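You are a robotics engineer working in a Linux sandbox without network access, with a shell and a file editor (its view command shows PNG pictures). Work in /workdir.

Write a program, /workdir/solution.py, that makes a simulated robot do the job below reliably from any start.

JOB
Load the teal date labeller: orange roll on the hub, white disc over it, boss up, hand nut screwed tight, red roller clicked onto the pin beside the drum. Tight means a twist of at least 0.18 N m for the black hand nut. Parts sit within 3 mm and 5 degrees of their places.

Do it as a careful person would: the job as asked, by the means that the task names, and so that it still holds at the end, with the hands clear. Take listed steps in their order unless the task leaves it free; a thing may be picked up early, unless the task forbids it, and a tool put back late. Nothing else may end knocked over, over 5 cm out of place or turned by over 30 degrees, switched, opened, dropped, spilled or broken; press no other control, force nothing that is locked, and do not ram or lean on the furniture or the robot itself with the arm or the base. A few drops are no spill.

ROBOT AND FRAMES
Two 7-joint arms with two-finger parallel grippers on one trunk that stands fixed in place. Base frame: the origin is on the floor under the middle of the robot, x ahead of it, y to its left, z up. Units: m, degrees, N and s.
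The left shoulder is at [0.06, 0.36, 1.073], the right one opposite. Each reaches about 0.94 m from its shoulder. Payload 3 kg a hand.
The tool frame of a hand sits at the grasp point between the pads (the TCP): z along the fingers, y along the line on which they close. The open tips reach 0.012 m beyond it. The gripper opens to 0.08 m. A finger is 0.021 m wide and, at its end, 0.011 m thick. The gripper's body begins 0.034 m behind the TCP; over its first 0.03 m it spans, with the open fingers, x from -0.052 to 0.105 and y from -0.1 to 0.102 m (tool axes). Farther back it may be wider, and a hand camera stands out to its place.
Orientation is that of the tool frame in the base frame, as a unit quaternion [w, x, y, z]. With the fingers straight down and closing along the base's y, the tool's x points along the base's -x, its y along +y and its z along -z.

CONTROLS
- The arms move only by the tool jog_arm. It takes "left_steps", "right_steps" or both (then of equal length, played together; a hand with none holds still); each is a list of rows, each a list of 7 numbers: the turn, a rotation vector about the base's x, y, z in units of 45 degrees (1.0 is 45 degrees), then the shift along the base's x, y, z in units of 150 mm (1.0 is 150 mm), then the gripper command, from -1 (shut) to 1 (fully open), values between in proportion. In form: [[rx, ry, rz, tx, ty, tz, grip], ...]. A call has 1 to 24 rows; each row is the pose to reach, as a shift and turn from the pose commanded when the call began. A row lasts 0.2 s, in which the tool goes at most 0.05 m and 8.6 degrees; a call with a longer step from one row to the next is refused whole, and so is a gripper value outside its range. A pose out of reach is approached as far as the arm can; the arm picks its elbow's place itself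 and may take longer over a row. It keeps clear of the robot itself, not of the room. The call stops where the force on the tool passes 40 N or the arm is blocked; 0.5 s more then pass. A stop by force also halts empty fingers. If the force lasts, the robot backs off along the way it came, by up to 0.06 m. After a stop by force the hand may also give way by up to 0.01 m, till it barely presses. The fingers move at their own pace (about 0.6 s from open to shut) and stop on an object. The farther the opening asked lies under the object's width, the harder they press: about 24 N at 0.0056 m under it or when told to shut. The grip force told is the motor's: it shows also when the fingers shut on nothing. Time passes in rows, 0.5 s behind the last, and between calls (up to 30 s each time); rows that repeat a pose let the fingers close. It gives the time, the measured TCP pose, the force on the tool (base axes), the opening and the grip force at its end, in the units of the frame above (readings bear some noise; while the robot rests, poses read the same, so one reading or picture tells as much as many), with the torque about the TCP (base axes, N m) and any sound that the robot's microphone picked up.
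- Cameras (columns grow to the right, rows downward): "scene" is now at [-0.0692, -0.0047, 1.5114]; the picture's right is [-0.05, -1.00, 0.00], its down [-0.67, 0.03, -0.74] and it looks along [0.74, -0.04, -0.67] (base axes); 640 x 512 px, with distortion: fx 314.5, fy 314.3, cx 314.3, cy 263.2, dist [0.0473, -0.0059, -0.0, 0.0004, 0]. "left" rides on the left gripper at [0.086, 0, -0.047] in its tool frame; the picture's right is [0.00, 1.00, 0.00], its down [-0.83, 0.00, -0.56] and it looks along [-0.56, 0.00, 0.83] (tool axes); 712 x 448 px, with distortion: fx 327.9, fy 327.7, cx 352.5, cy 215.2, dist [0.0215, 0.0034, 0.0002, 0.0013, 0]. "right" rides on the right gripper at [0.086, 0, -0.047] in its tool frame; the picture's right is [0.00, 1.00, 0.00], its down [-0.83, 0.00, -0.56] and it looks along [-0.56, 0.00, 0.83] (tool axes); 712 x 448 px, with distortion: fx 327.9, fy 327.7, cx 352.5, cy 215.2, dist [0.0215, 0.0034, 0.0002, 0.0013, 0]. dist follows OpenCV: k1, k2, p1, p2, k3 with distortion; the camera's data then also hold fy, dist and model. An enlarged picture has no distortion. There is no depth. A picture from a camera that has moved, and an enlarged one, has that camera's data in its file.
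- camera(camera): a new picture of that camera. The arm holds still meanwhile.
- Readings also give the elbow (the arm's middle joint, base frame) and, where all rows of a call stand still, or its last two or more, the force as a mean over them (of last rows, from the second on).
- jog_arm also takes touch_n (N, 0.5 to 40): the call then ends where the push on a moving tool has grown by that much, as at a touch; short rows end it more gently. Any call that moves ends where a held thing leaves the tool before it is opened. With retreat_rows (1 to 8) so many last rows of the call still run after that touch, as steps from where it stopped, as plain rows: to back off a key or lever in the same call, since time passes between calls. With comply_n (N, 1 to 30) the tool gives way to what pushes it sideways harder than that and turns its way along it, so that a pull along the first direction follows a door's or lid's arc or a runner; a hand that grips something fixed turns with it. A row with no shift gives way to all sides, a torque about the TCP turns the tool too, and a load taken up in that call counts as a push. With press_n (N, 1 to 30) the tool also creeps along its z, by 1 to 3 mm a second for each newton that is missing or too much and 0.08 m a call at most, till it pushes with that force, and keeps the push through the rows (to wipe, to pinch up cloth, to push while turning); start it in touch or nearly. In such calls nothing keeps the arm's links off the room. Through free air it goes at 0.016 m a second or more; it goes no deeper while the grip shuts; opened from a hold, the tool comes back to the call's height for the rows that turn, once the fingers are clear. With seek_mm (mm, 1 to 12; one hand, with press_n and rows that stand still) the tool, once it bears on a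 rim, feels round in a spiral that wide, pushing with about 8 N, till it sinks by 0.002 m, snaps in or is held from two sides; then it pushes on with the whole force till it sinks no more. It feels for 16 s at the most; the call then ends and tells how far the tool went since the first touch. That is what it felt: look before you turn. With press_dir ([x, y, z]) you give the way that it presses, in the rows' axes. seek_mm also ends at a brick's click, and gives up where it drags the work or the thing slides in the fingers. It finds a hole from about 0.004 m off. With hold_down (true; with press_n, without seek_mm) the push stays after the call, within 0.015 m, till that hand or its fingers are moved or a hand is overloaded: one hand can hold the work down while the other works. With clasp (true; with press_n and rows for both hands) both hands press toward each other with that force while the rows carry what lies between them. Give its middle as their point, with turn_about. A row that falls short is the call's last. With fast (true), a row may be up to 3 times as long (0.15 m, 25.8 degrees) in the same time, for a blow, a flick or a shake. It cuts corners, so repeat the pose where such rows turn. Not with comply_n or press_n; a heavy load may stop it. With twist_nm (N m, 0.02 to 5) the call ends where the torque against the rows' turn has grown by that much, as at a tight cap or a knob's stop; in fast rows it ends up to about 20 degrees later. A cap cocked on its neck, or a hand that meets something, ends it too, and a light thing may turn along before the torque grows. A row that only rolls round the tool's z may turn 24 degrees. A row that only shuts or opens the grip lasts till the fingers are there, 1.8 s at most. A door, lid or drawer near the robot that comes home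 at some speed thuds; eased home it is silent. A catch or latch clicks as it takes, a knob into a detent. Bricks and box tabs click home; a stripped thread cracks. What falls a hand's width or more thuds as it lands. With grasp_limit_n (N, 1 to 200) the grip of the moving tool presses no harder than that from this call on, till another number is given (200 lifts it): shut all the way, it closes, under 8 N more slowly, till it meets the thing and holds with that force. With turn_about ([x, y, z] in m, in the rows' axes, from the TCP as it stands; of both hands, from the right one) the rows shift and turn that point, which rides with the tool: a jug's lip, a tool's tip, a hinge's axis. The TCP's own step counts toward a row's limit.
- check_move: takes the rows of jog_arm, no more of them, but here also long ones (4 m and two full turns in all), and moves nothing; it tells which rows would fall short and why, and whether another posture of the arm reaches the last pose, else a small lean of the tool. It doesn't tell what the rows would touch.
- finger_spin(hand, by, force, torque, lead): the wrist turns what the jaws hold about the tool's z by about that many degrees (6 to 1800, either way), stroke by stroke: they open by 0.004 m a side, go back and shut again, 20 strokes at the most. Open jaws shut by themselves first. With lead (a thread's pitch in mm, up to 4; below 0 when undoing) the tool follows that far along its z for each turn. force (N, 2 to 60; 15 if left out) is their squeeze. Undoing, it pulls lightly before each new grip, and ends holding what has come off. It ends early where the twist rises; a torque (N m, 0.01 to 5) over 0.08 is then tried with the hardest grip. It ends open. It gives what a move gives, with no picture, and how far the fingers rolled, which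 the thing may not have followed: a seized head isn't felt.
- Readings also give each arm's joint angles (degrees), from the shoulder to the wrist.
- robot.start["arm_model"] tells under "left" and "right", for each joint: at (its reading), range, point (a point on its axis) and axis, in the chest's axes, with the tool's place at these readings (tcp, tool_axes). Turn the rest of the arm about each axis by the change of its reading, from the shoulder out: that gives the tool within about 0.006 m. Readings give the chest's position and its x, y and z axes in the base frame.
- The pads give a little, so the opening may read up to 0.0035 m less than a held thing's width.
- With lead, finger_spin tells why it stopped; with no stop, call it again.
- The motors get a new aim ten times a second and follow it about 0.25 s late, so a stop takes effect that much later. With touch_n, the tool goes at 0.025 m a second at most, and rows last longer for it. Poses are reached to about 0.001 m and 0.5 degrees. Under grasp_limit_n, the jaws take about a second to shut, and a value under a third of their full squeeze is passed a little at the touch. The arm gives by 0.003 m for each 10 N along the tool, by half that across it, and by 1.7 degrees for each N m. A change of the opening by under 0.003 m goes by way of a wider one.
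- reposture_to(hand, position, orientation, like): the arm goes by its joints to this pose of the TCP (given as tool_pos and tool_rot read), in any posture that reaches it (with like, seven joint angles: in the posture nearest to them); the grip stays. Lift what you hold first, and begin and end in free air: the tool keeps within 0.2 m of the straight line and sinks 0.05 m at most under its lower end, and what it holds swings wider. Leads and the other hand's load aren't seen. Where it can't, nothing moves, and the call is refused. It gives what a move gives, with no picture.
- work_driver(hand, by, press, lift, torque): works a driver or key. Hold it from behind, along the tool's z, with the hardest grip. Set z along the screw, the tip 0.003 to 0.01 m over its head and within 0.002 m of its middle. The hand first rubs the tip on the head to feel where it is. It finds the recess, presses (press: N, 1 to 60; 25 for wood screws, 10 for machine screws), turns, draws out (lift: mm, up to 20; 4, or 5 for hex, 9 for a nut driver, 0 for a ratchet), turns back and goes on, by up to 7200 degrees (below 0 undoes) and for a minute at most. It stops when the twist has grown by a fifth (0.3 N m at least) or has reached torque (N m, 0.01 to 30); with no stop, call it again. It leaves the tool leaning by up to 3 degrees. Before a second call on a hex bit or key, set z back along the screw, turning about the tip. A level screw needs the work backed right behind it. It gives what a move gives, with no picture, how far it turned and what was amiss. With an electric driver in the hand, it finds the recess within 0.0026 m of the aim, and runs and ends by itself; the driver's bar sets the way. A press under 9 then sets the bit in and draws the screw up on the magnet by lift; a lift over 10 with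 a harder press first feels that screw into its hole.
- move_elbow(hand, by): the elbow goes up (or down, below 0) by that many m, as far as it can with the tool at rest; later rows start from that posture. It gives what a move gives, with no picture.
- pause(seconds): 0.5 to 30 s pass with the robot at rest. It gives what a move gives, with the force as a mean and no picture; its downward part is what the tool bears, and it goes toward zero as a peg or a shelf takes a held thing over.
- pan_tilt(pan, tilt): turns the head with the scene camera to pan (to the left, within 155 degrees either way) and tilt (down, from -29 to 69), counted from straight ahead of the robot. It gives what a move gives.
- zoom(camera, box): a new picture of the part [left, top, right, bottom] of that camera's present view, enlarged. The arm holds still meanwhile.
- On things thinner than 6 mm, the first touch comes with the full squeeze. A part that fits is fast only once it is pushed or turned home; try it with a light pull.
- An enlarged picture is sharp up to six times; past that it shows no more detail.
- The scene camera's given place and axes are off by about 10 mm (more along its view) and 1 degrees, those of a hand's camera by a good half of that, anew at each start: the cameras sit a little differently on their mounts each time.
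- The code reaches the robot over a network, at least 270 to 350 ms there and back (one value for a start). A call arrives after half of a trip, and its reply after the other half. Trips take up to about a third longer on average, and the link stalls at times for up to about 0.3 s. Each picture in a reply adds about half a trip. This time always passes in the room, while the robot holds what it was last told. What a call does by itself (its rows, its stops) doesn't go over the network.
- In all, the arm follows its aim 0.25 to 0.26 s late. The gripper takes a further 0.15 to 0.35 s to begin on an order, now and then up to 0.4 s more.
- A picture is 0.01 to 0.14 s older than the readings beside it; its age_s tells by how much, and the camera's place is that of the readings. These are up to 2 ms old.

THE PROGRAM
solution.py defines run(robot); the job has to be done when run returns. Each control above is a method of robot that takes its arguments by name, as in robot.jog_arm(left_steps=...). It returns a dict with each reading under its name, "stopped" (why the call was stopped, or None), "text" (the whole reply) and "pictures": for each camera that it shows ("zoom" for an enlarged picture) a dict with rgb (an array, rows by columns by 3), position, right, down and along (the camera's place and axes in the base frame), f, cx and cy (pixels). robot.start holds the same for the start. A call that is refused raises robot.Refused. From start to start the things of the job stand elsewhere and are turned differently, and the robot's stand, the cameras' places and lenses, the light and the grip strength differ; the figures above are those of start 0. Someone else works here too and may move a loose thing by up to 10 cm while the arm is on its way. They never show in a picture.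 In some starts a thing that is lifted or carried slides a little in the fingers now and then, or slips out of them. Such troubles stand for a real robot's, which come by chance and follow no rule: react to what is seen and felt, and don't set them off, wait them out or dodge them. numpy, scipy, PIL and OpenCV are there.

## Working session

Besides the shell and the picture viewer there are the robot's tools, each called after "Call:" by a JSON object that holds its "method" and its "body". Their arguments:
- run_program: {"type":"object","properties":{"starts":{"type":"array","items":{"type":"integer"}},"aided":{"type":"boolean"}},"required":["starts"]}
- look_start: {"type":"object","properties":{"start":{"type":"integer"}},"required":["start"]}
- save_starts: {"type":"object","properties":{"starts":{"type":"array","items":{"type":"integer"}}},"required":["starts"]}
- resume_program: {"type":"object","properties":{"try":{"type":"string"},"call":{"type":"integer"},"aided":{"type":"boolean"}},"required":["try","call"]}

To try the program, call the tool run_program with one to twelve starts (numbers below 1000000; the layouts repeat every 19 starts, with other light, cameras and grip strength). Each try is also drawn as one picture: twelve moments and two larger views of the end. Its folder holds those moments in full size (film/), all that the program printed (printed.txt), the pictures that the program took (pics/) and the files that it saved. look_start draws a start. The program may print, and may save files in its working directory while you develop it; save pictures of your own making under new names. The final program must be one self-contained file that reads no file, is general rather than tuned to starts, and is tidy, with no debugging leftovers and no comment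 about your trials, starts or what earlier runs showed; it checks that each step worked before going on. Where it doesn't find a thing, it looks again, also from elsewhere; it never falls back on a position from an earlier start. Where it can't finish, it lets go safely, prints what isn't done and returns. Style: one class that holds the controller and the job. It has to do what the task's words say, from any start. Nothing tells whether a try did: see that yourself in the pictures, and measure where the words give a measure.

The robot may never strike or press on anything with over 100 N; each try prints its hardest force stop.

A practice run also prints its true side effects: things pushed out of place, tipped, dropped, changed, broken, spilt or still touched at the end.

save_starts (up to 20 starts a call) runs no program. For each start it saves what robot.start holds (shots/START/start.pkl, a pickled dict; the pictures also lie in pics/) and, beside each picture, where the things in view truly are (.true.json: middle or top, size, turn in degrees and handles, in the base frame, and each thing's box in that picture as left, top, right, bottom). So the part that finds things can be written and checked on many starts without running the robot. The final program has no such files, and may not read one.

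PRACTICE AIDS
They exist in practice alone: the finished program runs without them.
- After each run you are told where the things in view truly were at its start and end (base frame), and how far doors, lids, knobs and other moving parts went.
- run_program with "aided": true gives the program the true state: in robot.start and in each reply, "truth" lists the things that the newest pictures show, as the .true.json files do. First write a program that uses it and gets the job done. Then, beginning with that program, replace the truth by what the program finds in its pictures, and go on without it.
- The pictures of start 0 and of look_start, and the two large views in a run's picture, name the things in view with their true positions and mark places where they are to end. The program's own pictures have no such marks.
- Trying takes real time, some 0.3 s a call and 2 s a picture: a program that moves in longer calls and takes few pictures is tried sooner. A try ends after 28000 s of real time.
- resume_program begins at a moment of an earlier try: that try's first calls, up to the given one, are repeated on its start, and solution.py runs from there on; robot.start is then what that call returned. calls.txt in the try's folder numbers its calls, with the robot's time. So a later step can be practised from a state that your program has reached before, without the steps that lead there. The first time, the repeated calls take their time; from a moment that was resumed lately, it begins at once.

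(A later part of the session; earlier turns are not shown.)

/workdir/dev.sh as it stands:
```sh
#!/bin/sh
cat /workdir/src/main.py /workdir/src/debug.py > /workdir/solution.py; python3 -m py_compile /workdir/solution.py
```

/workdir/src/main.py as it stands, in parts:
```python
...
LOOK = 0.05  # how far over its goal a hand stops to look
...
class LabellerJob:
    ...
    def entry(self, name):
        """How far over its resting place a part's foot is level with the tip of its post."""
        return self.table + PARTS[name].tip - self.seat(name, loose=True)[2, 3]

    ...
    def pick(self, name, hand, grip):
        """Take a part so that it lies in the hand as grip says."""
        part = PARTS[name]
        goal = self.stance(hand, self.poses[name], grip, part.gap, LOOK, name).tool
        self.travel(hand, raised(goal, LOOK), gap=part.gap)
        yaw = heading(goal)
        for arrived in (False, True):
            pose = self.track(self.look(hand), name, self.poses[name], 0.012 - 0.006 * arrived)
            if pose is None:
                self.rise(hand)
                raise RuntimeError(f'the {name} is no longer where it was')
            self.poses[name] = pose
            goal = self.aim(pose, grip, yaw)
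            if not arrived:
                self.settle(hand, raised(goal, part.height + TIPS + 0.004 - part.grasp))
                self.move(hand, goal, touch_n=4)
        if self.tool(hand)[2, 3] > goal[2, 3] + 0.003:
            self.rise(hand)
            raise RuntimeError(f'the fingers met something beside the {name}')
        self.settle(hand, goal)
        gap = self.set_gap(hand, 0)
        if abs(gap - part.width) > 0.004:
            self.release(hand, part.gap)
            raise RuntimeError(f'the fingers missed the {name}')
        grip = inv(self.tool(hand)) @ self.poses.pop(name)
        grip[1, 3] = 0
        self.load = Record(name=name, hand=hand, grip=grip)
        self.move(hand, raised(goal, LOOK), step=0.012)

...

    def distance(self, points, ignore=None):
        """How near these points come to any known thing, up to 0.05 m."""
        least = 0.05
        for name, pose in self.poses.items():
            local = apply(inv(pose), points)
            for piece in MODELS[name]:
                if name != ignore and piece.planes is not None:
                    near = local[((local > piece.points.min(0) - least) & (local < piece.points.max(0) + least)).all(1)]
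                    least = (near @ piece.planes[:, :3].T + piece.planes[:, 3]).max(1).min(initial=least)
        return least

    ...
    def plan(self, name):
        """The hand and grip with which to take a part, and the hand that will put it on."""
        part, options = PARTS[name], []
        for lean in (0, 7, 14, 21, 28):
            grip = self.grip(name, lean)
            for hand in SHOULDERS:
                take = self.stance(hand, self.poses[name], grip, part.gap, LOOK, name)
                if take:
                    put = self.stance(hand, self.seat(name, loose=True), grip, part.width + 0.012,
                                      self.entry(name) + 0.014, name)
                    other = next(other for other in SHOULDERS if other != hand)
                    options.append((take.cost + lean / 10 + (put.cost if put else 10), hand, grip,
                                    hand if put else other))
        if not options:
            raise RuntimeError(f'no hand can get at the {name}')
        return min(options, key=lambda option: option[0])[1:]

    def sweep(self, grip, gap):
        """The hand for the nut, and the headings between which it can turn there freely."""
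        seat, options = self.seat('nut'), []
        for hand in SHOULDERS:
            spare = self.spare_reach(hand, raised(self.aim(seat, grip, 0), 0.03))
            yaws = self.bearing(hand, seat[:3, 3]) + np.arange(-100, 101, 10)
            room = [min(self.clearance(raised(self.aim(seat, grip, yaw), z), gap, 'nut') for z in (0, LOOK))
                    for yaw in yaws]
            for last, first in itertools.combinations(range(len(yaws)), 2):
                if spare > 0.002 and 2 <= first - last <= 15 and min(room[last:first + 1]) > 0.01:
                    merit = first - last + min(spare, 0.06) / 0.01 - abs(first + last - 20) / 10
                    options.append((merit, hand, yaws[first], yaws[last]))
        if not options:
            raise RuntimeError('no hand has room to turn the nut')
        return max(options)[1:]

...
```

```bash
cd /workdir && python3 - <<'E'
p='/workdir/src/main.py'; s=open(p).read()
def rep(a,b,n=1):
    global s
    assert s.count(a)==n,(s.count(a),a); s=s.replace(a,b)
rep("ignore=None","ignore=()",3)
rep("if name != ignore and piece.planes","if name not in ignore and piece.planes")
rep("part.gap, LOOK, name)","part.gap, LOOK, [name])",2)
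rep("self.entry(name) + 0.014, name)","self.entry(name) + 0.014, [name])")
rep("gap, 'nut') for z in (0, LOOK))","gap, self.fitted) for z in (0, LOOK))")
open(p,'w').write(s)
E
./dev.sh
```

```text
(no output)
```

Call:
{"method": "run_program", "body": {"starts": [0,1,2,4], "aided": true}}

```text
start 0: the program ran to its end; ended at 1462 s after 1021 calls; force stops 0; side effects: none; picture: runs/013_start0/film.png
truly, at the start (base frame, m): date labeller middle [0.634, -0.038, 0.887], turned 14.0 degrees; orange label roll middle [0.583, 0.153, 0.861], turned 45.0 degrees; white guide disc middle [0.704, 0.151, 0.858], turned -52.0 degrees; black hand nut middle [0.658, -0.21, 0.858], turned 68.0 degrees; red ink roller middle [0.721, -0.152, 0.87], turned -10.0 degrees; bench scale tare button middle [0.789, 0.275, 0.869], slid to -0.0 (shut 0.0, open 0.002)
truly, at the end (base frame, m): date labeller middle [0.636, -0.036, 0.887], turned 14.0 degrees; orange label roll middle [0.592, -0.047, 0.885], turned 27.0 degrees; white guide disc middle [0.593, -0.047, 0.904], turned -73.0 degrees; black hand nut middle [0.592, -0.047, 0.921], turned 65.0 degrees; red ink roller middle [0.721, -0.152, 0.87], turned -10.0 degrees
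truly, parts that move: bench scale tare button slides from 0 (shut) to 2 (open) mm: -0 at the start, -0 to -0 on the way, -0 at the end; ink pad lid turns from 0 (shut) to 175 (open) degrees: -0 at the start, -0 to -0 on the way, -0 at the end; scale power switch turns from -9 (shut) to 9 (open) degrees: -9 at the start, -9 to -9 on the way, -9 at the end; print key slides from 0 (shut) to 3 (open) mm: -0 at the start, -0 to -0 on the way, -0 at the end; printer lid latch slides from 0 (shut) to 7 (open) mm: -0 at the start, -0 to -0 on the way, -0 at the end; printer power switch turns from -9 (shut) to 9 (open) degrees: -9 at the start, -9 to -9 on the way, -9 at the end
asured one'}
   c1004 t1433.8 r n13 {'twist_nm': 0.1} at [592.3 -47.4 928.4] yaw 110 err [-0.1  0.1  0.5] 149.6 F[0.2, 1.6, -0.2] T[0.15, -0.28, 0.08] gap 0.0306 24.1 stopped in row 2 (right hand): the torque grew by the amount asked; the commanded pose is now the measured one {'stopped in row 2 (right hand)': 'the torque grew by the amount asked; the commanded pose is now the measured one'}
   c1008 t1440.2 r n13 {'twist_nm': 0.1} at [592.3 -47.4 928.3] yaw 110 err [0.  0.  0.5] 149.6 F[-0.4, 0.2, -0.8] T[0.14, -0.24, -0.13] gap 0.0305 24.3 stopped in row 2 (right hand): the torque grew by the amount asked; the commanded pose is now the measured one {'stopped in row 2 (right hand)': 'the torque grew by the amount asked; the commanded pose is now the measured one'}
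   c1012 t1446.3 r n18 {'twist_nm': 0.22} at [592.3 -47.4 928.4] yaw 110 err [0.  0.  0.2] 44.5 F[-0.5, 1.0, 0.0] T[0.14, -0.25, -0.19] gap 0.0303 24.0 stopped in row 2 (right hand): the torque grew by the amount asked; the commanded pose is now the measured one {'stopped in row 2 (right hand)': 'the torque grew by the amount asked; the commanded pose is now the measured one'}
   c1016 t1452.2 r n18 {'twist_nm': 0.19} at [592.3 -47.3 928.3] yaw 110 err [0.  0.1 0.1] 44.5 F[-3.9, -2.2, 2.5] T[0.14, -0.11, -0.22] gap 0.0305 24.0 stopped in row 2 (right hand): the torque grew by the amount asked; the commanded pose is now the measured one {'stopped in row 2 (right hand)': 'the torque grew by the amount asked; the commanded pose is now the measured one'}
   c1018 t1455.6 r n4  at [591.5 -46.8 977.6] yaw 110 err [-0.8  0.6 -0.7] 0.2 F[-0.4, -0.4, -0.3] T[0.01, -0.02, 0.02] gap 0.0448 0.0  
  LOOK 40 c1019 right tighten
  fit labeller [follow_labeller] [635.9 -36.1 850.5] yaw 14.3 slant 0.0 share 0.97 moved [-0.4  0.2  0. ] truth [0.636, -0.036, 0.887] yaw 14.0 tilt 0 [0.85, 0.924]
  fit nut [place_part] [592.6 -47.4 912.9] yaw 19.5 slant 0.0 share 0.87 moved [ 0.3 -0.1  0.4] truth [0.592, -0.047, 0.921] yaw 65.0 tilt 0 [0.912, 0.929]
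Trying to screw the nut tight: the fingers slip before the twist is reached.
   c1020 t1457.9 r n3  at [ 591.9  -47.1 1071.5] yaw 110 err [ 0.4 -0.3  1. ] 0.0 F[1.0, -0.2, 0.5] T[0.01, 0.05, 0.02] gap 0.0448 0.1  
   c1021 t1461.7 r n15  at [ 400.8 -371.3 1199.5] yaw -0 err [ 0.8 -1.3 -0.5] 0.4 F[0.0, 0.2, -0.2] T[-0.01, 0.01, 0.01] gap 0.0448 0.0  
Done: clear the hands.
Not done: screw the nut tight; click the roller onto its pin
real 1569 cpu 17 calls 1021 sim 1461.7

start 1: the program ran to its end; ended at 1457 s after 986 calls; force stops 0; side effects: none; picture: runs/013_start1/film.png
truly, at the start (base frame, m): date labeller middle [0.605, -0.1, 0.887], turned -93.0 degrees; orange label roll middle [0.532, 0.089, 0.861], turned 68.0 degrees; white guide disc middle [0.662, 0.08, 0.858], turned -30.0 degrees; black hand nut middle [0.543, -0.262, 0.858], turned -119.0 degrees; red ink roller middle [0.74, -0.176, 0.87], turned -135.0 degrees; bench scale tare button middle [0.739, 0.175, 0.869], slid to -0.0 (shut 0.0, open 0.002); scale power switch middle [0.739, 0.288, 0.872], turned to -9.0 degrees (shut -9.0, open 9.0); goods-in card middle [0.805, 0.045, 0.85], turned -87.0 degrees; bench scale middle [0.825, 0.23, 0.859], turned -90.0 degrees
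truly, at the end (base frame, m): date labeller middle [0.594, -0.066, 0.887], turned -85.0 degrees; orange label roll middle [0.59, -0.022, 0.885], turned 71.0 degrees; white guide disc middle [0.59, -0.022, 0.904], turned -29.0 degrees; black hand nut middle [0.59, -0.021, 0.921], turned -145.0 degrees; red ink roller middle [0.74, -0.176, 0.87], turned -135.0 degrees
truly, parts that move: bench scale tare button slides from 0 (shut) to 2 (open) mm: -0 at the start, -0 to -0 on the way, -0 at the end; scale power switch turns from -9 (shut) to 9 (open) degrees: -9 at the start, -9 to -9 on the way, -9 at the end; ink pad lid turns from 0 (shut) to 175 (open) degrees: -0 at the start, -0 to -0 on the way, -0 at the end; print key slides from 0 (shut) to 3 (open) mm: -0 at the start, -0 to -0 on the way, -0 at the end; printer power switch turns from -9 (shut) to 9 (open) degrees: -9 at the start, -9 to -9 on the way, -9 at the end; printer lid latch slides from 0 (shut) to 7 (open) mm: -0 at the start, -0 to -0 on the way, -0 at the end
he measured one'}
   c959 t1417.1 r n13 {'twist_nm': 0.1} at [592.2 -25.4 928.7] yaw 112 err [0.  0.  0.5] 149.7 F[0.4, -0.2, 0.5] T[-0.27, 0.17, -0.24] gap 0.0303 39.2 stopped in row 2 (right hand): the torque grew by the amount asked; the commanded pose is now the measured one {'stopped in row 2 (right hand)': 'the torque grew by the amount asked; the commanded pose is now the measured one'}
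   c963 t1423.1 r n13 {'twist_nm': 0.1} at [591.9 -25.4 928.7] yaw 112 err [-0.1 -0.1  0.5] 149.4 F[-2.9, -3.0, 2.1] T[0.26, -0.1, -0.05] gap 0.0306 39.3 stopped in row 2 (right hand): the torque grew by the amount asked; the commanded pose is now the measured one {'stopped in row 2 (right hand)': 'the torque grew by the amount asked; the commanded pose is now the measured one'}
   c972 t1434.5 r n18 {'twist_nm': 0.22} at [591.8 -25.5 928.1] yaw 111 err [-0.1  0.   0.2] 44.4 F[-4.5, -2.4, 2.8] T[0.15, 0.12, -0.22] gap 0.0303 39.3 stopped in row 2 (right hand): the torque grew by the amount asked; the commanded pose is now the measured one {'stopped in row 2 (right hand)': 'the torque grew by the amount asked; the commanded pose is now the measured one'}
   c981 t1446.7 r n18 {'twist_nm': 0.19} at [591.5 -25.5 928.3] yaw 111 err [-0.2 -0.1  0.1] 44.2 F[-2.9, -1.3, 1.7] T[0.27, -0.31, 0.0] gap 0.0303 39.1 stopped in row 2 (right hand): the torque grew by the amount asked; the commanded pose is now the measured one {'stopped in row 2 (right hand)': 'the torque grew by the amount asked; the commanded pose is now the measured one'}
   c983 t1450.5 r n4  at [591.5 -25.9 977.8] yaw 112 err [ 0.2 -0.5 -0.5] 0.5 F[-0.2, -0.6, 0.8] T[-0.03, 0.05, -0.01] gap 0.0444 0.0  
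  LOOK 45 c984 right tighten
  fit labeller [follow_labeller] [593.6 -66.7 850.7] yaw -84.3 slant 0.0 share 0.85 moved [-2.2  3.3  0. ] truth [0.594, -0.066, 0.887] yaw -85.0 tilt 0 [0.85, 0.924]
  fit nut [place_part] [589.2 -22.4 913.3] yaw -53.8 slant 0.0 share 0.87 moved [ 0.  -0.5  0.6] truth [0.59, -0.021, 0.921] yaw -145.0 tilt 0 [0.912, 0.929]
Trying to screw the nut tight: the fingers slip before the twist is reached.
   c985 t1452.7 r n3  at [ 592.4  -25.1 1071.6] yaw 112 err [0.9 0.8 0.9] 0.0 F[0.2, -0.4, 0.3] T[-0.01, 0.01, 0.01] gap 0.0444 0.1  
   c986 t1456.5 r n15  at [ 398.9 -370.2 1200.2] yaw -0 err [-1.1 -0.2  0.2] 0.4 F[-1.7, 0.1, 0.4] T[0.01, 0.03, 0.0] gap 0.0444 0.1  
Done: clear the hands.
Not done: screw the nut tight; click the roller onto its pin
real 1673 cpu 19 calls 986 sim 1456.5

start 2: the program ran to its end; ended at 1518 s after 1027 calls; force stops 0; side effects: none; picture: runs/013_start2/film.png
truly, at the start (base frame, m): date labeller middle [0.623, 0.033, 0.887], turned -101.0 degrees; orange label roll middle [0.583, 0.244, 0.861], turned -98.0 degrees; white guide disc middle [0.712, 0.24, 0.858], turned 68.0 degrees; black hand nut middle [0.606, -0.128, 0.858], turned 84.0 degrees; red ink roller middle [0.717, -0.117, 0.87], turned 125.0 degrees; bench scale tare button middle [0.789, 0.325, 0.869], slid to -0.0 (shut 0.0, open 0.002)
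truly, at the end (base frame, m): date labeller middle [0.608, 0.048, 0.887], turned -93.0 degrees; orange label roll middle [0.61, 0.093, 0.885], turned -105.0 degrees; white guide disc middle [0.609, 0.093, 0.904], turned 46.0 degrees; black hand nut middle [0.61, 0.093, 0.921], turned 43.0 degrees; red ink roller middle [0.717, -0.117, 0.87], turned 125.0 degrees
truly, parts that move: bench scale tare button slides from 0 (shut) to 2 (open) mm: -0 at the start, -0 to -0 on the way, -0 at the end; scale power switch turns from -9 (shut) to 9 (open) degrees: -9 at the start, -9 to -9 on the way, -9 at the end; ink pad lid turns from 0 (shut) to 175 (open) degrees: -0 at the start, -0 to -0 on the way, -0 at the end; print key slides from 0 (shut) to 3 (open) mm: -0 at the start, -0 to -0 on the way, -0 at the end; printer lid latch slides from 0 (shut) to 7 (open) mm: -0 at the start, -0 to -0 on the way, -0 at the end; printer power switch turns from -9 (shut) to 9 (open) degrees: -9 at the start, -9 to -9 on the way, -9 at the end
ured one'}
   c1005 t1483.7 r n13 {'twist_nm': 0.1} at [612.6  88.9 928.5] yaw 118 err [0.3 0.  0.5] 149.1 F[-2.4, -2.8, 2.5] T[0.25, 0.03, -0.13] gap 0.0301 37.1 stopped in row 2 (right hand): the torque grew by the amount asked; the commanded pose is now the measured one {'stopped in row 2 (right hand)': 'the torque grew by the amount asked; the commanded pose is now the measured one'}
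   c1014 t1495.2 r n13 {'twist_nm': 0.1} at [612.4  89.  928.6] yaw 118 err [0.1 0.  0.4] 149.1 F[-4.1, -3.4, 2.5] T[0.13, 0.03, -0.21] gap 0.0301 36.9 stopped in row 2 (right hand): the torque grew by the amount asked; the commanded pose is now the measured one {'stopped in row 2 (right hand)': 'the torque grew by the amount asked; the commanded pose is now the measured one'}
   c1018 t1501.3 r n18 {'twist_nm': 0.22} at [612.1  89.3 928.6] yaw 118 err [-0.1 -0.1  0.1] 44.0 F[0.8, 1.8, 0.7] T[-0.28, 0.19, -0.36] gap 0.0303 36.7 stopped in row 2 (right hand): the torque grew by the amount asked; the commanded pose is now the measured one {'stopped in row 2 (right hand)': 'the torque grew by the amount asked; the commanded pose is now the measured one'}
   c1022 t1506.9 r n18 {'twist_nm': 0.19} at [612.3  88.9 928.6] yaw 118 err [-0.1 -0.1  0.2] 44.3 F[2.3, 2.1, -0.5] T[-0.09, -0.13, -0.28] gap 0.0302 37.2 stopped in row 2 (right hand): the torque grew by the amount asked; the commanded pose is now the measured one {'stopped in row 2 (right hand)': 'the torque grew by the amount asked; the commanded pose is now the measured one'}
   c1024 t1511.3 r n4  at [613.1  88.7 979.3] yaw 119 err [ 1.  -0.3  0.8] 0.5 F[-0.7, 0.0, 0.4] T[0.04, -0.02, -0.03] gap 0.0442 0.0  
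  LOOK 42 c1025 right tighten
  fit labeller [follow_labeller] [607.1  47.2 850.6] yaw -92.9 slant 0.0 share 0.78 moved [-2.8  2.7  0. ] truth [0.608, 0.048, 0.887] yaw -93.0 tilt 0 [0.85, 0.924]
  fit nut [place_part] [609.7  91.7 913.2] yaw -92.5 slant 0.0 share 0.86 moved [ 0.3 -0.4  0.6] truth [0.61, 0.093, 0.921] yaw 43.0 tilt 0 [0.912, 0.929]
Trying to screw the nut tight: the fingers slip before the twist is reached.
   c1026 t1513.5 r n3  at [ 613.7   88.  1071.4] yaw 119 err [ 0.6 -0.7  0.8] 0.0 F[0.4, 0.5, -0.3] T[0.03, 0.02, 0.01] gap 0.0442 0.1  
   c1027 t1517.6 r n16  at [ 397.6 -369.1 1199. ] yaw -0 err [-2.4  0.9 -1. ] 0.5 F[0.8, 0.0, 0.4] T[-0.05, -0.01, -0.03] gap 0.0442 0.1  
Done: clear the hands.
Not done: screw the nut tight; click the roller onto its pin
real 1664 cpu 19 calls 1027 sim 1517.6

start 4: the program ran to its end; ended at 1552 s after 1121 calls; force stops 0; side effects: none; picture: runs/013_start4/film.png
truly, at the start (base frame, m): date labeller middle [0.635, -0.027, 0.887], turned -89.0 degrees; orange label roll middle [0.547, 0.123, 0.861], turned 72.0 degrees; white guide disc middle [0.649, 0.178, 0.858], turned -104.0 degrees; black hand nut middle [0.54, -0.078, 0.858], turned 167.0 degrees; red ink roller middle [0.615, -0.166, 0.87], turned -17.0 degrees; bench scale tare button middle [0.789, 0.275, 0.869], slid to -0.0 (shut 0.0, open 0.002); scale power switch middle [0.789, 0.388, 0.872], turned to -9.0 degrees (shut -9.0, open 9.0); bench scale middle [0.875, 0.33, 0.859], turned -90.0 degrees
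truly, at the end (base frame, m): date labeller middle [0.628, -0.022, 0.887], turned -86.0 degrees; orange label roll middle [0.626, 0.023, 0.885], turned 71.0 degrees; white guide disc middle [0.624, 0.023, 0.904], turned -114.0 degrees; black hand nut middle [0.625, 0.023, 0.921], turned -178.0 degrees; red ink roller middle [0.615, -0.166, 0.87], turned -17.0 degrees
truly, parts that move: bench scale tare button slides from 0 (shut) to 2 (open) mm: -0 at the start, -0 to -0 on the way, -0 at the end; scale power switch turns from -9 (shut) to 9 (open) degrees: -9 at the start, -9 to -9 on the way, -9 at the end; ink pad lid turns from 0 (shut) to 175 (open) degrees: -0 at the start, -0 to -0 on the way, -0 at the end
sured one'}
   c1093 t1513.5 r n13 {'twist_nm': 0.1} at [625.1  22.3 928.5] yaw 112 err [ 0.  -0.1  0.5] 148.1 F[2.1, 2.8, 0.3] T[-0.19, 0.15, 0.02] gap 0.0302 32.3 stopped in row 2 (right hand): the torque grew by the amount asked; the commanded pose is now the measured one {'stopped in row 2 (right hand)': 'the torque grew by the amount asked; the commanded pose is now the measured one'}
   c1102 t1524.2 r n13 {'twist_nm': 0.1} at [624.9  22.7 927.5] yaw 111 err [ 0.  -0.1  0.5] 146.7 F[-0.3, 1.0, 0.7] T[-0.17, 0.25, 0.03] gap 0.0305 33.0 stopped in row 2 (right hand): the torque grew by the amount asked; the commanded pose is now the measured one {'stopped in row 2 (right hand)': 'the torque grew by the amount asked; the commanded pose is now the measured one'}
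   c1109 t1533.4 r n18 {'twist_nm': 0.22} at [625.2  22.2 927.7] yaw 110 err [ 0.2 -0.6  0.2] 40.6 F[-3.3, -0.4, 1.0] T[-0.01, 0.04, -0.1] gap 0.0306 33.3 stopped in row 3 (right hand): the torque grew by the amount asked; the commanded pose is now the measured one {'stopped in row 3 (right hand)': 'the torque grew by the amount asked; the commanded pose is now the measured one'}
   c1116 t1543.0 r n18 {'twist_nm': 0.19} at [625.3  22.  928.5] yaw 109 err [ 0.1 -0.3  0.3] 39.9 F[0.7, 0.9, 1.2] T[-0.21, 0.21, -0.03] gap 0.0304 32.6 stopped in row 3 (right hand): the torque grew by the amount asked; the commanded pose is now the measured one {'stopped in row 3 (right hand)': 'the torque grew by the amount asked; the commanded pose is now the measured one'}
   c1118 t1546.4 r n4  at [625.1  23.2 979.5] yaw 109 err [-0.2  1.2  1. ] 0.0 F[0.8, 0.5, -0.4] T[0.0, 0.0, -0.03] gap 0.0444 0.1  
  LOOK 40 c1119 right tighten
  fit labeller [follow_labeller] [627.6 -21.5 850.4] yaw -85.7 slant 0.0 share 0.88 moved [-0.7  0.7  0. ] truth [0.628, -0.022, 0.887] yaw -86.0 tilt 0 [0.85, 0.924]
  fit nut [place_part] [624.1  22.9 914. ] yaw -88.0 slant 0.0 share 0.87 moved [ 0.8 -1.5  1.6] truth [0.625, 0.023, 0.921] yaw -178.0 tilt 0 [0.912, 0.929]
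Trying to screw the nut tight: the fingers slip before the twist is reached.
   c1120 t1548.4 r n3  at [ 627.7   23.3 1068.3] yaw 109 err [ 2.6  0.1 -2.1] 0.1 F[-0.2, -0.9, -0.2] T[0.0, 0.02, 0.03] gap 0.0444 0.1  
   c1121 t1552.3 r n15  at [ 397.  -371.8 1199.4] yaw 0 err [-3.  -1.8 -0.6] 0.3 F[0.4, 0.1, 0.0] T[0.01, 0.01, 0.0] gap 0.0444 0.1  
Done: clear the hands.
Not done: screw the nut tight; click the roller onto its pin
real 1635 cpu 18 calls 1121 sim 1552.3
```

```bash
cd /workdir && for s in 0 1 2 4; do echo == $s; grep -n "SWEEP\|twist_nm\|Trying\|Done" runs/013_start$s/printed.txt | sed -e 's/stopped in row \([0-9]*\).*/STOP \1/' | cut -c1-200 | head -32; done
```

```text
== 0
43:Done: survey the table.
95:Done: put the roll on the hub.
144:Done: put the disc over the roll.
192:Done: put the nut on the stud.
193:  SWEEP ('right', np.float64(110.29554437326397), np.float64(-39.704455626736035))
205:   c154 t262.5 r n13 {'twist_nm': 0.1} at [590.5 -47.9 927.8] yaw -40 err [-0.4  0.8 -0.3] 0.5 F[-3.8, 0.7, -0.1] T[0.04, -0.04, 0.02] gap 0.0312 23.8  
206:   c158 t271.8 r n13 {'twist_nm': 0.1} at [590.8 -48.2 927.9] yaw -40 err [-0.1  0.3  0. ] 0.2 F[-5.3, 0.5, 1.1] T[0.23, -0.14, -0.02] gap 0.0312 23.8  
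207:   c164 t283.9 r n13 {'twist_nm': 0.1} at [590.8 -48.2 927.8] yaw -40 err [0.  0.2 0.2] 0.2 F[-0.7, -1.6, 1.5] T[0.02, -0.01, 0.0] gap 0.0312 24.1  
208:   c173 t299.0 r n13 {'twist_nm': 0.1} at [591.  -48.4 927.7] yaw -40 err [ 0.2 -0.2  0. ] 0.1 F[0.6, -0.4, 0.2] T[0.01, 0.01, -0.04] gap 0.0315 24.2  
209:   c178 t309.8 r n13 {'twist_nm': 0.1} at [591.2 -48.3 927.9] yaw -40 err [ 0.2 -0.3 -0.2] 0.4 F[0.3, 0.7, 0.6] T[-0.01, 0.04, -0.01] gap 0.0315 23.9  
210:   c183 t320.4 r n13 {'twist_nm': 0.1} at [591.6 -48.9 927.9] yaw -40 err [ 1.  -1.6  0. ] 0.5 F[3.2, -1.2, -0.6] T[0.0, -0.02, -0.01] gap 0.0309 24.1  
211:   c192 t335.6 r n13 {'twist_nm': 0.1} at [591.  -48.3 927.5] yaw -40 err [ 0.  -0.1  0.1] 0.3 F[-3.7, -1.9, 0.4] T[0.0, 0.01, -0.01] gap 0.031 24.0  
212:   c197 t346.0 r n13 {'twist_nm': 0.1} at [591.1 -48.4 927.7] yaw -40 err [ 0.4 -0.2  0.1] 0.2 F[0.4, 0.1, 0.1] T[0.0, 0.0, 0.05] gap 0.0311 24.2  
213:   c206 t360.9 r n13 {'twist_nm': 0.1} at [590.5 -47.8 927.5] yaw -40 err [-0.8  1.  -0.1] 0.5 F[-3.7, -0.8, 0.8] T[0.05, -0.1, -0.02] gap 0.0311 23.7  
214:   c215 t375.8 r n13 {'twist_nm': 0.1} at [590.6 -48.  928.4] yaw -40 err [-0.4  0.8  0.2] 0.3 F[-3.9, -1.4, -0.1] T[-0.2, 0.1, 0.04] gap 0.031 24.0  
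215:   c224 t390.4 r n13 {'twist_nm': 0.1} at [590.8 -48.1 928.4] yaw -40 err [-0.1  0.2  0. ] 0.4 F[-3.7, 1.6, 0.3] T[0.23, -0.18, -0.02] gap 0.0309 24.1  
216:   c229 t401.1 r n13 {'twist_nm': 0.1} at [591.  -48.3 928.1] yaw -40 err [0.  0.  0.1] 0.2 F[-0.3, -0.3, -0.7] T[0.04, 0.0, 0.04] gap 0.031 23.9  
217:   c234 t412.2 r n13 {'twist_nm': 0.1} at [591.2 -48.5 927.4] yaw -40 err [ 0.3 -0.5 -0.3] 0.3 F[-5.6, -3.6, -0.2] T[0.21, -0.12, -0.05] gap 0.031 23.9  
218:   c240 t424.1 r n13 {'twist_nm': 0.1} at [590.9 -48.3 928.4] yaw -40 err [ 0.1 -0.3  0. ] 0.5 F[2.0, -1.6, -0.5] T[0.02, 0.05, -0.04] gap 0.0308 23.8  
219:   c247 t435.9 r n13 {'twist_nm': 0.1} at [592.  -47.  928.4] yaw 48 err [1.2 1.1 0.5] 87.3 F[4.1, 3.1, -0.2] T[-0.09, 0.02, 0.03] gap 0.0305 24.2 STOP 7
220:   c256 t448.0 r n13 {'twist_nm': 0.1} at [590.9 -48.5 928.7] yaw 98 err [ 0.1 -0.3  0.3] 137.5 F[-1.8, 0.3, 0.4] T[0.0, -0.09, 0.04] gap 0.0305 24.3 STOP 3
221:   c263 t457.3 r n13 {'twist_nm': 0.1} at [591.1 -49.  928.1] yaw 107 err [ 0.3 -0.6  0.4] 147.1 F[-0.9, -2.2, -0.2] T[0.06, -0.04, 0.09] gap 0.031 24.2 STOP 2
222:   c272 t467.9 r n13 {'twist_nm': 0.1} at [590.8 -48.4 927.5] yaw 107 err [-0.3  0.5  0.4] 147.0 F[0.1, 1.8, 0.7] T[-0.07, 0.12, 0.02] gap 0.0309 24.0 STOP 2
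223:   c279 t476.8 r n13 {'twist_nm': 0.1} at [591.1 -48.5 928.4] yaw 109 err [ 0.1 -0.2  0.5] 148.0 F[-1.9, -1.6, 1.6] T[0.05, -0.05, 0.07] gap 0.031 24.4 STOP 2
224:   c286 t486.3 r n13 {'twist_nm': 0.1} at [590.5 -47.7 928.5] yaw 109 err [-0.1  0.3  0.5] 148.6 F[0.1, 1.7, -0.6] T[-0.03, 0.01, 0.11] gap 0.0307 23.9 STOP 2
225:   c292 t496.2 r n18 {'twist_nm': 0.22} at [591.  -48.8 928.3] yaw 100 err [ 0.  -0.3  0.2] 35.0 F[-3.9, -2.4, 2.1] T[0.09, -0.15, -0.09] gap 0.0313 24.3 STOP 5
226:   c301 t507.4 r n18 {'twist_nm': 0.19} at [590.9 -48.2 928.7] yaw 109 err [ 0.1 -0.3  0.2] 44.0 F[0.5, -0.3, 0.2] T[0.04, -0.06, -0.1] gap 0.0312 23.8 STOP 2
231:Trying to screw the nut tight: the fingers slip before the twist is reached.
232:  SWEEP ('right', np.float64(110.36496914117602), np.float64(-39.63503085882398))
241:   c315 t525.0 r n13 {'twist_nm': 0.1} at [591.  -48.7 928.1] yaw 110 err [ 0.  -0.1  0.6] 149.2 F[0.5, 1.1, 0.0] T[0.04, -0.12, 0.03] gap 0.0305 24.0 STOP 2
242:   c324 t536.3 r n13 {'twist_nm': 0.1} at [591.  -48.5 929.1] yaw 110 err [0.  0.1 0.5] 149.3 F[-2.5, 0.6, 0.0] T[0.05, -0.25, -0.08] gap 0.0306 24.5 STOP 2
243:   c333 t547.1 r n13 {'twist_nm': 0.1} at [590.5 -47.8 928.5] yaw 110 err [0.  0.  0.5] 149.3 F[-3.3, -0.6, 1.0] T[-0.11, 0.26, -0.13] gap 0.0305 23.2 STOP 2
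== 1
42:Done: survey the table.
89:Done: put the roll on the hub.
141:Done: put the disc over the roll.
213:Done: put the nut on the stud.
214:  SWEEP ('right', np.float64(110.93650067614693), np.float64(-39.063499323853065))
224:   c156 t291.8 r n13 {'twist_nm': 0.1} at [603.2 -34.5 928.3] yaw -40 err [-0.5  1.   0. ] 0.5 F[-2.3, 3.0, 0.0] T[0.21, -0.09, -0.04] gap 0.0307 38.4  
225:   c162 t303.7 r n13 {'twist_nm': 0.1} at [603.6 -35.1 928.1] yaw -39 err [ 0.4 -0.5  0. ] 0.1 F[-0.2, 0.8, 0.6] T[-0.02, 0.0, -0.02] gap 0.0309 38.6  
226:   c166 t313.0 r n13 {'twist_nm': 0.1} at [603.1 -34.7 927.8] yaw -39 err [-0.1  0.4  0.1] 0.2 F[1.2, 3.4, 0.5] T[-0.02, 0.08, 0.03] gap 0.0312 39.0  
227:   c175 t327.7 r n13 {'twist_nm': 0.1} at [603.1 -34.6 928.9] yaw -39 err [-0.1  0.2  0. ] 0.3 F[0.8, 3.7, 0.4] T[0.0, 0.02, 0.02] gap 0.031 39.0  
228:   c184 t343.1 r n13 {'twist_nm': 0.1} at [602.4 -34.2 928.2] yaw -40 err [-1.   1.6  0.2] 0.3 F[-1.3, 5.8, 0.5] T[0.0, 0.03, 0.02] gap 0.031 39.3  
229:   c191 t356.0 r n13 {'twist_nm': 0.1} at [603.  -34.5 928.2] yaw -39 err [-0.2  0.9  0.1] 0.1 F[-2.8, 1.7, 1.1] T[0.05, 0.02, 0.04] gap 0.0308 39.0  
230:   c196 t366.6 r n13 {'twist_nm': 0.1} at [602.7 -34.5 928.6] yaw -39 err [-0.8  1.   0.1] 0.5 F[-3.6, 2.9, 0.5] T[-0.22, 0.23, 0.01] gap 0.031 38.7  
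231:   c202 t378.1 r n13 {'twist_nm': 0.1} at [602.7 -34.1 928. ] yaw -39 err [-0.9  1.5  0. ] 0.3 F[-4.0, 0.6, 0.8] T[0.26, -0.29, -0.02] gap 0.0308 38.9  
232:   c210 t392.0 r n13 {'twist_nm': 0.1} at [602.7 -34.4 928.4] yaw -40 err [-1.   1.2  0. ] 0.6 F[-3.6, 0.3, 0.7] T[-0.2, 0.03, 0.01] gap 0.031 38.8  
233:   c219 t406.9 r n13 {'twist_nm': 0.1} at [601.9 -34.  928.8] yaw -40 err [-1.2  2.   0.1] 0.5 F[-6.6, 3.4, 2.1] T[0.07, -0.22, 0.02] gap 0.0308 39.4  
234:   c227 t421.0 r n13 {'twist_nm': 0.1} at [602.8 -34.4 928.2] yaw -39 err [-0.2  0.5  0. ] 0.5 F[-3.1, 3.0, 0.4] T[0.16, -0.04, -0.02] gap 0.0307 38.5  
235:   c235 t434.9 r n13 {'twist_nm': 0.1} at [602.3 -34.2 928.2] yaw -39 err [-0.8  0.8  0. ] 0.2 F[-2.3, 4.3, 1.0] T[-0.05, 0.11, 0.03] gap 0.0305 38.7  
236:   c244 t450.0 r n13 {'twist_nm': 0.1} at [602.3 -34.  928.6] yaw -40 err [-0.7  1.1 -0.1] 0.5 F[-2.5, 1.1, 0.5] T[-0.02, 0.2, 0.06] gap 0.0302 39.0  
237:   c248 t459.6 r n13 {'twist_nm': 0.1} at [602.7 -34.3 928.1] yaw -39 err [-0.4  0.5  0.1] 0.3 F[-1.4, 2.1, 0.5] T[0.0, -0.04, -0.04] gap 0.0302 38.4  
238:   c253 t467.9 r n13 {'twist_nm': 0.1} at [602.8 -34.7 928.4] yaw 61 err [-0.4  0.1  0.4] 100.2 F[0.2, 0.1, 0.8] T[0.03, 0.04, 0.03] gap 0.0303 38.8 STOP 6
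239:   c259 t476.6 r n13 {'twist_nm': 0.1} at [603.4 -35.5 928.5] yaw 109 err [-0.1  0.   0.5] 148.3 F[-1.1, -0.1, 1.8] T[-0.02, 0.05, 0.07] gap 0.0308 39.3 STOP 2
240:   c263 t481.9 r n13 {'twist_nm': 0.1} at [603.4 -35.2 928.7] yaw 111 err [0.  0.  0.5] 149.8 F[0.2, -0.8, -0.1] T[-0.04, 0.05, 0.04] gap 0.0311 38.7 STOP 2
241:   c267 t487.2 r n13 {'twist_nm': 0.1} at [603.5 -35.5 928.6] yaw 111 err [0.  0.  0.5] 149.8 F[0.2, -0.9, -1.0] T[-0.03, -0.02, 0.06] gap 0.0309 39.4 STOP 2
242:   c271 t492.4 r n13 {'twist_nm': 0.1} at [603.4 -35.5 928.7] yaw 110 err [-0.1  0.   0.5] 148.8 F[0.6, 0.4, 0.4] T[0.01, 0.06, -0.02] gap 0.0309 38.9 STOP 2
243:   c275 t498.4 r n13 {'twist_nm': 0.1} at [603.5 -35.5 928.7] yaw 110 err [0.  0.  0.5] 149.0 F[-2.0, 0.5, 0.2] T[0.09, -0.17, -0.06] gap 0.0308 38.7 STOP 2
244:   c279 t504.1 r n18 {'twist_nm': 0.22} at [603.4 -35.5 928.7] yaw 107 err [-0.1  0.   0.2] 41.2 F[-0.9, -0.9, 0.5] T[0.06, -0.14, -0.11] gap 0.0306 38.9 STOP 3
245:   c283 t510.2 r n18 {'twist_nm': 0.19} at [603.3 -35.2 928.8] yaw 109 err [-0.1  0.   0.2] 42.8 F[-0.6, 0.7, 0.5] T[0.08, -0.43, -0.1] gap 0.0303 39.2 STOP 3
250:Trying to screw the nut tight: the fingers slip before the twist is reached.
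251:  SWEEP ('right', np.float64(110.94929221591323), np.float64(-39.05070778408677))
257:   c298 t528.7 r n13 {'twist_nm': 0.1} at [602.3 -33.9 929.3] yaw 109 err [0.  0.1 0.5] 148.4 F[-1.0, 0.6, 0.5] T[-0.18, 0.26, -0.02] gap 0.0301 39.2 STOP 2
258:   c304 t536.3 r n13 {'twist_nm': 0.1} at [602.5 -34.6 928.3] yaw 111 err [-0.1  0.1  0.5] 149.4 F[-1.1, 0.2, 0.5] T[0.14, -0.33, -0.09] gap 0.0303 38.7 STOP 1
259:   c309 t542.7 r n13 {'twist_nm': 0.1} at [602.  -34.6 928.4] yaw 110 err [-0.2  0.   0.5] 148.8 F[-0.6, 0.0, 0.6] T[0.18, -0.46, 0.02] gap 0.0302 38.9 STOP 2
== 2
42:Done: survey the table.
93:Done: put the roll on the hub.
108:Trying to put the disc over the roll: the disc is no longer where it was.
147:Done: put the disc over the roll.
192:Done: put the nut on the stud.
193:  SWEEP ('right', np.float64(117.62935934376645), np.float64(-32.37064065623355))
202:   c148 t268.4 r n13 {'twist_nm': 0.1} at [627.8  78.4 928.3] yaw -33 err [-0.7  0.7  0.2] 0.2 F[-0.7, -0.3, 3.4] T[-0.01, 0.03, -0.02] gap 0.0311 37.3  
203:   c155 t281.4 r n13 {'twist_nm': 0.1} at [628.1  78.3 927.6] yaw -33 err [-0.3  0.2 -0.4] 0.6 F[-4.8, -1.8, 1.9] T[-0.01, 0.05, -0.02] gap 0.031 37.0  
204:   c164 t296.9 r n13 {'twist_nm': 0.1} at [628.2  78.3 927.8] yaw -33 err [-0.1  0.1  0. ] 0.4 F[-2.9, 2.6, 1.6] T[-0.33, 0.09, 0.0] gap 0.031 37.2  
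205:   c173 t312.5 r n13 {'twist_nm': 0.1} at [628.6  77.9 927.7] yaw -32 err [ 0.6 -0.7  0. ] 0.2 F[0.1, -0.5, 0.7] T[0.0, 0.05, -0.01] gap 0.0312 36.9  
206:   c178 t324.2 r n13 {'twist_nm': 0.1} at [627.8  78.5 927.3] yaw -33 err [-0.5  0.5  0. ] 0.5 F[1.0, 2.7, -0.2] T[0.11, -0.07, 0.0] gap 0.031 37.1  
207:   c187 t340.2 r n13 {'twist_nm': 0.1} at [628.5  78.2 928.1] yaw -32 err [ 0.5 -0.4  0.3] 0.2 F[0.5, 0.1, -0.3] T[0.0, 0.02, 0.02] gap 0.0312 36.7  
208:   c194 t352.7 r n13 {'twist_nm': 0.1} at [627.4  78.7 928.2] yaw -33 err [-0.6  0.9  0.3] 0.4 F[-1.0, 4.8, 0.8] T[-0.05, 0.0, -0.01] gap 0.0313 36.4  
209:   c200 t365.0 r n13 {'twist_nm': 0.1} at [627.5  78.5 928. ] yaw -33 err [-0.6  0.5 -0.1] 0.4 F[-3.0, 1.4, -0.2] T[0.19, -0.04, -0.01] gap 0.031 36.6  
210:   c209 t381.0 r n13 {'twist_nm': 0.1} at [627.2  78.8 928.5] yaw -33 err [-1.1  1.1 -0.2] 0.4 F[-4.4, -0.8, -0.6] T[-0.01, -0.02, 0.04] gap 0.0311 36.9  
211:   c218 t396.2 r n13 {'twist_nm': 0.1} at [627.2  78.7 928.2] yaw -33 err [-1.1  1.2  0.1] 0.4 F[-4.8, 1.7, -0.7] T[0.01, 0.03, -0.02] gap 0.0309 37.2  
212:   c227 t411.7 r n13 {'twist_nm': 0.1} at [627.   79.  927.5] yaw -33 err [-1.4  2.   0. ] 0.1 F[-7.7, -1.0, 0.3] T[0.3, -0.1, -0.03] gap 0.0308 36.8  
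213:   c232 t423.2 r n13 {'twist_nm': 0.1} at [627.5  78.9 928.1] yaw -33 err [-0.9  1.3  0. ] 0.2 F[-4.1, -0.2, 0.4] T[0.3, -0.12, -0.01] gap 0.0309 37.2  
214:   c237 t434.1 r n13 {'twist_nm': 0.1} at [627.8  78.7 928.4] yaw -33 err [-0.5  0.6  0. ] 0.7 F[0.7, 2.9, 2.6] T[-0.2, 0.1, -0.03] gap 0.0307 36.8  
215:   c246 t448.9 r n13 {'twist_nm': 0.1} at [627.5  78.8 928.1] yaw -33 err [-1.   1.1  0.1] 0.4 F[-1.5, 2.2, 0.5] T[-0.25, 0.08, -0.04] gap 0.031 37.0  
216:   c251 t457.9 r n13 {'twist_nm': 0.1} at [628.   78.3 928.4] yaw 63 err [-0.2  0.   0.3] 95.4 F[-2.6, -0.3, 1.2] T[0.01, -0.01, -0.02] gap 0.0308 36.8 STOP 6
217:   c260 t470.0 r n13 {'twist_nm': 0.1} at [628.3  78.4 928.7] yaw 115 err [0.  0.  0.5] 147.6 F[0.7, -1.0, 0.3] T[-0.04, 0.08, 0.03] gap 0.0312 36.9 STOP 2
218:   c264 t476.2 r n13 {'twist_nm': 0.1} at [628.3  78.2 928.7] yaw 117 err [0.  0.  0.5] 149.6 F[0.1, -1.1, 1.1] T[0.01, -0.09, 0.07] gap 0.031 37.1 STOP 2
219:   c268 t482.0 r n13 {'twist_nm': 0.1} at [628.3  78.1 928.7] yaw 116 err [0.  0.  0.5] 148.5 F[0.9, 0.8, 0.2] T[0.06, -0.03, -0.02] gap 0.0312 37.1 STOP 2
220:   c272 t487.5 r n13 {'twist_nm': 0.1} at [628.3  78.3 928.5] yaw 116 err [0.  0.  0.5] 149.1 F[-1.0, 1.0, 0.0] T[-0.06, 0.1, -0.02] gap 0.0311 36.9 STOP 2
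221:   c278 t495.8 r n13 {'twist_nm': 0.1} at [628.2  78.  928.5] yaw 116 err [0.  0.  0.5] 148.5 F[0.6, 0.8, -0.4] T[-0.03, 0.07, -0.05] gap 0.031 37.2 STOP 2
222:   c283 t503.3 r n18 {'twist_nm': 0.22} at [628.4  77.5 928.7] yaw 115 err [0.  0.  0.2] 42.1 F[-0.7, 0.4, 0.1] T[0.12, -0.24, -0.17] gap 0.0308 36.9 STOP 2
223:   c287 t509.7 r n18 {'twist_nm': 0.19} at [628.3  77.7 928.7] yaw 115 err [ 0.  -0.1  0.2] 42.6 F[-1.8, -1.3, 1.6] T[0.07, -0.08, -0.15] gap 0.0305 36.6 STOP 3
228:Trying to screw the nut tight: the fingers slip before the twist is reached.
229:  SWEEP ('right', np.float64(117.68942906361654), np.float64(-32.310570936383456))
239:   c304 t531.3 r n13 {'twist_nm': 0.1} at [627.3  78.5 928.4] yaw 116 err [-0.1  0.1  0.5] 148.6 F[-1.9, -1.5, 3.2] T[0.0, -0.19, -0.06] gap 0.0302 36.6 STOP 2
240:   c313 t543.3 r n13 {'twist_nm': 0.1} at [627.4  78.3 929.5] yaw 117 err [0.  0.  0.5] 149.6 F[-3.4, -1.9, 2.6] T[-0.05, 0.07, -0.14] gap 0.0303 37.0 STOP 2
== 4
46:Done: survey the table.
99:Done: put the roll on the hub.
148:Done: put the disc over the roll.
196:Done: put the nut on the stud.
197:  SWEEP ('right', np.float64(113.45891887111937), np.float64(-36.541081128880634))
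208:   c162 t280.3 r n13 {'twist_nm': 0.1} at [631.3  19.  927.2] yaw -37 err [ 0.7 -1.2  0. ] 0.5 F[1.8, -1.8, -0.3] T[0.26, -0.02, -0.02] gap 0.0305 32.6  
209:   c169 t292.4 r n13 {'twist_nm': 0.1} at [630.8  19.5 928.2] yaw -37 err [-0.1  0.1  0.1] 0.6 F[-0.7, 3.8, 0.2] T[0.16, 0.01, -0.02] gap 0.0306 33.1  
210:   c177 t306.0 r n13 {'twist_nm': 0.1} at [630.7  19.4 927.5] yaw -37 err [0. 0. 0.] 0.4 F[2.3, 3.3, 0.1] T[-0.03, -0.05, -0.01] gap 0.0306 33.1  
211:   c186 t321.1 r n13 {'twist_nm': 0.1} at [630.6  19.7 927.7] yaw -37 err [-0.3  0.5  0. ] 0.5 F[1.5, -1.7, -0.6] T[0.01, -0.04, 0.03] gap 0.0309 33.0  
212:   c195 t335.9 r n13 {'twist_nm': 0.1} at [631.1  19.2 927.8] yaw -37 err [ 0.4 -0.6  0.1] 0.2 F[6.1, -0.5, -0.1] T[0.01, -0.03, 0.05] gap 0.0305 33.1  
213:   c201 t347.5 r n13 {'twist_nm': 0.1} at [630.6  19.7 927.8] yaw -37 err [-0.3  0.4  0. ] 0.5 F[-2.2, 2.6, 1.8] T[-0.07, 0.0, -0.02] gap 0.0303 32.5  
214:   c207 t358.6 r n13 {'twist_nm': 0.1} at [630.3  19.6 928. ] yaw -37 err [-0.7  0.1 -0.1] 0.3 F[0.0, 2.9, 0.0] T[0.07, -0.06, -0.02] gap 0.0304 33.1  
215:   c213 t369.7 r n13 {'twist_nm': 0.1} at [630.1  20.1 928.2] yaw -36 err [-0.8  1.   0. ] 0.3 F[-2.8, 2.4, 0.3] T[-0.28, 0.07, -0.01] gap 0.0304 32.9  
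216:   c218 t380.7 r n13 {'twist_nm': 0.1} at [630.2  20.1 927.9] yaw -37 err [-0.6  1.   0.1] 0.6 F[-2.9, 2.5, 2.6] T[-0.07, -0.02, -0.05] gap 0.0303 32.7  
217:   c227 t396.1 r n13 {'twist_nm': 0.1} at [630.1  21.2 927.2] yaw -36 err [-1.6  3.4  0. ] 0.7 F[-5.4, 3.7, 0.0] T[0.22, -0.02, -0.02] gap 0.0305 33.1  
218:   c236 t410.7 r n13 {'twist_nm': 0.1} at [631.6  19.8 927.7] yaw -37 err [-0.1  0.1 -0.1] 0.3 F[0.7, 1.5, 0.7] T[-0.06, 0.08, -0.02] gap 0.03 33.2  
219:   c243 t423.0 r n13 {'twist_nm': 0.1} at [631.2  19.9 928.3] yaw -37 err [-0.2  0.2  0. ] 0.4 F[2.0, 3.6, 0.1] T[-0.03, -0.02, -0.01] gap 0.0303 32.9  
220:   c252 t438.2 r n13 {'twist_nm': 0.1} at [630.3  20.3 928.3] yaw -37 err [-0.7  0.6 -0.2] 0.2 F[-0.6, -0.2, 3.3] T[0.0, 0.02, 0.0] gap 0.0302 32.9  
221:   c257 t448.6 r n13 {'twist_nm': 0.1} at [630.3  20.7 927.4] yaw -37 err [-0.8  1.6  0.1] 0.5 F[-4.6, 5.0, -0.4] T[0.15, -0.03, 0.03] gap 0.0303 33.3  
222:   c266 t461.6 r n13 {'twist_nm': 0.1} at [630.7  19.7 927.8] yaw 56 err [-0.4  0.1  0.3] 92.5 F[-0.4, -0.5, 1.1] T[0.08, -0.11, 0.07] gap 0.0304 32.6 STOP 7
223:   c275 t473.1 r n13 {'twist_nm': 0.1} at [631.2  19.1 928. ] yaw 110 err [-0.1  0.   0.5] 146.4 F[0.3, 0.2, 0.3] T[-0.11, 0.08, 0.05] gap 0.0304 33.4 STOP 2
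224:   c279 t479.0 r n13 {'twist_nm': 0.1} at [630.6  19.7 928.2] yaw 112 err [0.  0.  0.5] 148.3 F[1.2, 2.1, -0.2] T[0.05, 0.0, -0.05] gap 0.03 33.3 STOP 2
225:   c283 t484.8 r n13 {'twist_nm': 0.1} at [631.   18.9 928.4] yaw 111 err [ 0.1 -0.4  0.5] 147.5 F[-0.4, -1.5, 0.3] T[0.0, -0.09, 0.15] gap 0.0301 33.0 STOP 2
226:   c292 t495.8 r n13 {'twist_nm': 0.1} at [631.2  18.5 928.9] yaw 110 err [ 0.2 -0.8  0.5] 146.4 F[-3.1, -3.1, 2.3] T[-0.02, -0.03, 0.02] gap 0.0304 33.2 STOP 2
227:   c301 t506.4 r n13 {'twist_nm': 0.1} at [630.9  19.3 929.4] yaw 113 err [-0.1  0.   0.5] 149.5 F[-0.1, 0.3, -0.1] T[0.0, 0.01, -0.08] gap 0.0302 33.3 STOP 2
228:   c310 t517.4 r n18 {'twist_nm': 0.22} at [631.2  19.2 929.1] yaw 109 err [ 0.  -0.5  0.4] 40.7 F[0.5, 2.0, -0.3] T[-0.01, 0.0, -0.06] gap 0.0303 33.4 STOP 3
229:   c314 t523.5 r n18 {'twist_nm': 0.19} at [631.4  19.3 928.3] yaw 112 err [ 0.1 -0.1  0.2] 44.2 F[1.2, 1.7, -0.4] T[-0.06, 0.16, -0.04] gap 0.0308 32.9 STOP 2
234:Trying to screw the nut tight: the fingers slip before the twist is reached.
235:  SWEEP ('right', np.float64(113.7365336814677), np.float64(-36.263466318532295))
241:   c329 t541.5 r n13 {'twist_nm': 0.1} at [630.6  20.9 928.6] yaw 113 err [0.  0.  0.5] 149.4 F[0.0, 1.1, -1.0] T[-0.11, 0.06, -0.08] gap 0.0302 32.7 STOP 2
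242:   c333 t547.3 r n13 {'twist_nm': 0.1} at [630.3  20.7 928.6] yaw 111 err [ 0.1 -0.1  0.5] 146.8 F[-2.5, -1.6, 1.6] T[0.23, -0.19, -0.02] gap 0.0304 32.5 STOP 2
243:   c342 t558.7 r n13 {'twist_nm': 0.1} at [629.9  21.5 927.9] yaw 112 err [-0.1  0.4  0.5] 148.6 F[0.0, 0.3, -0.8] T[-0.05, 0.07, -0.01] gap 0.0305 33.0 STOP 2
```

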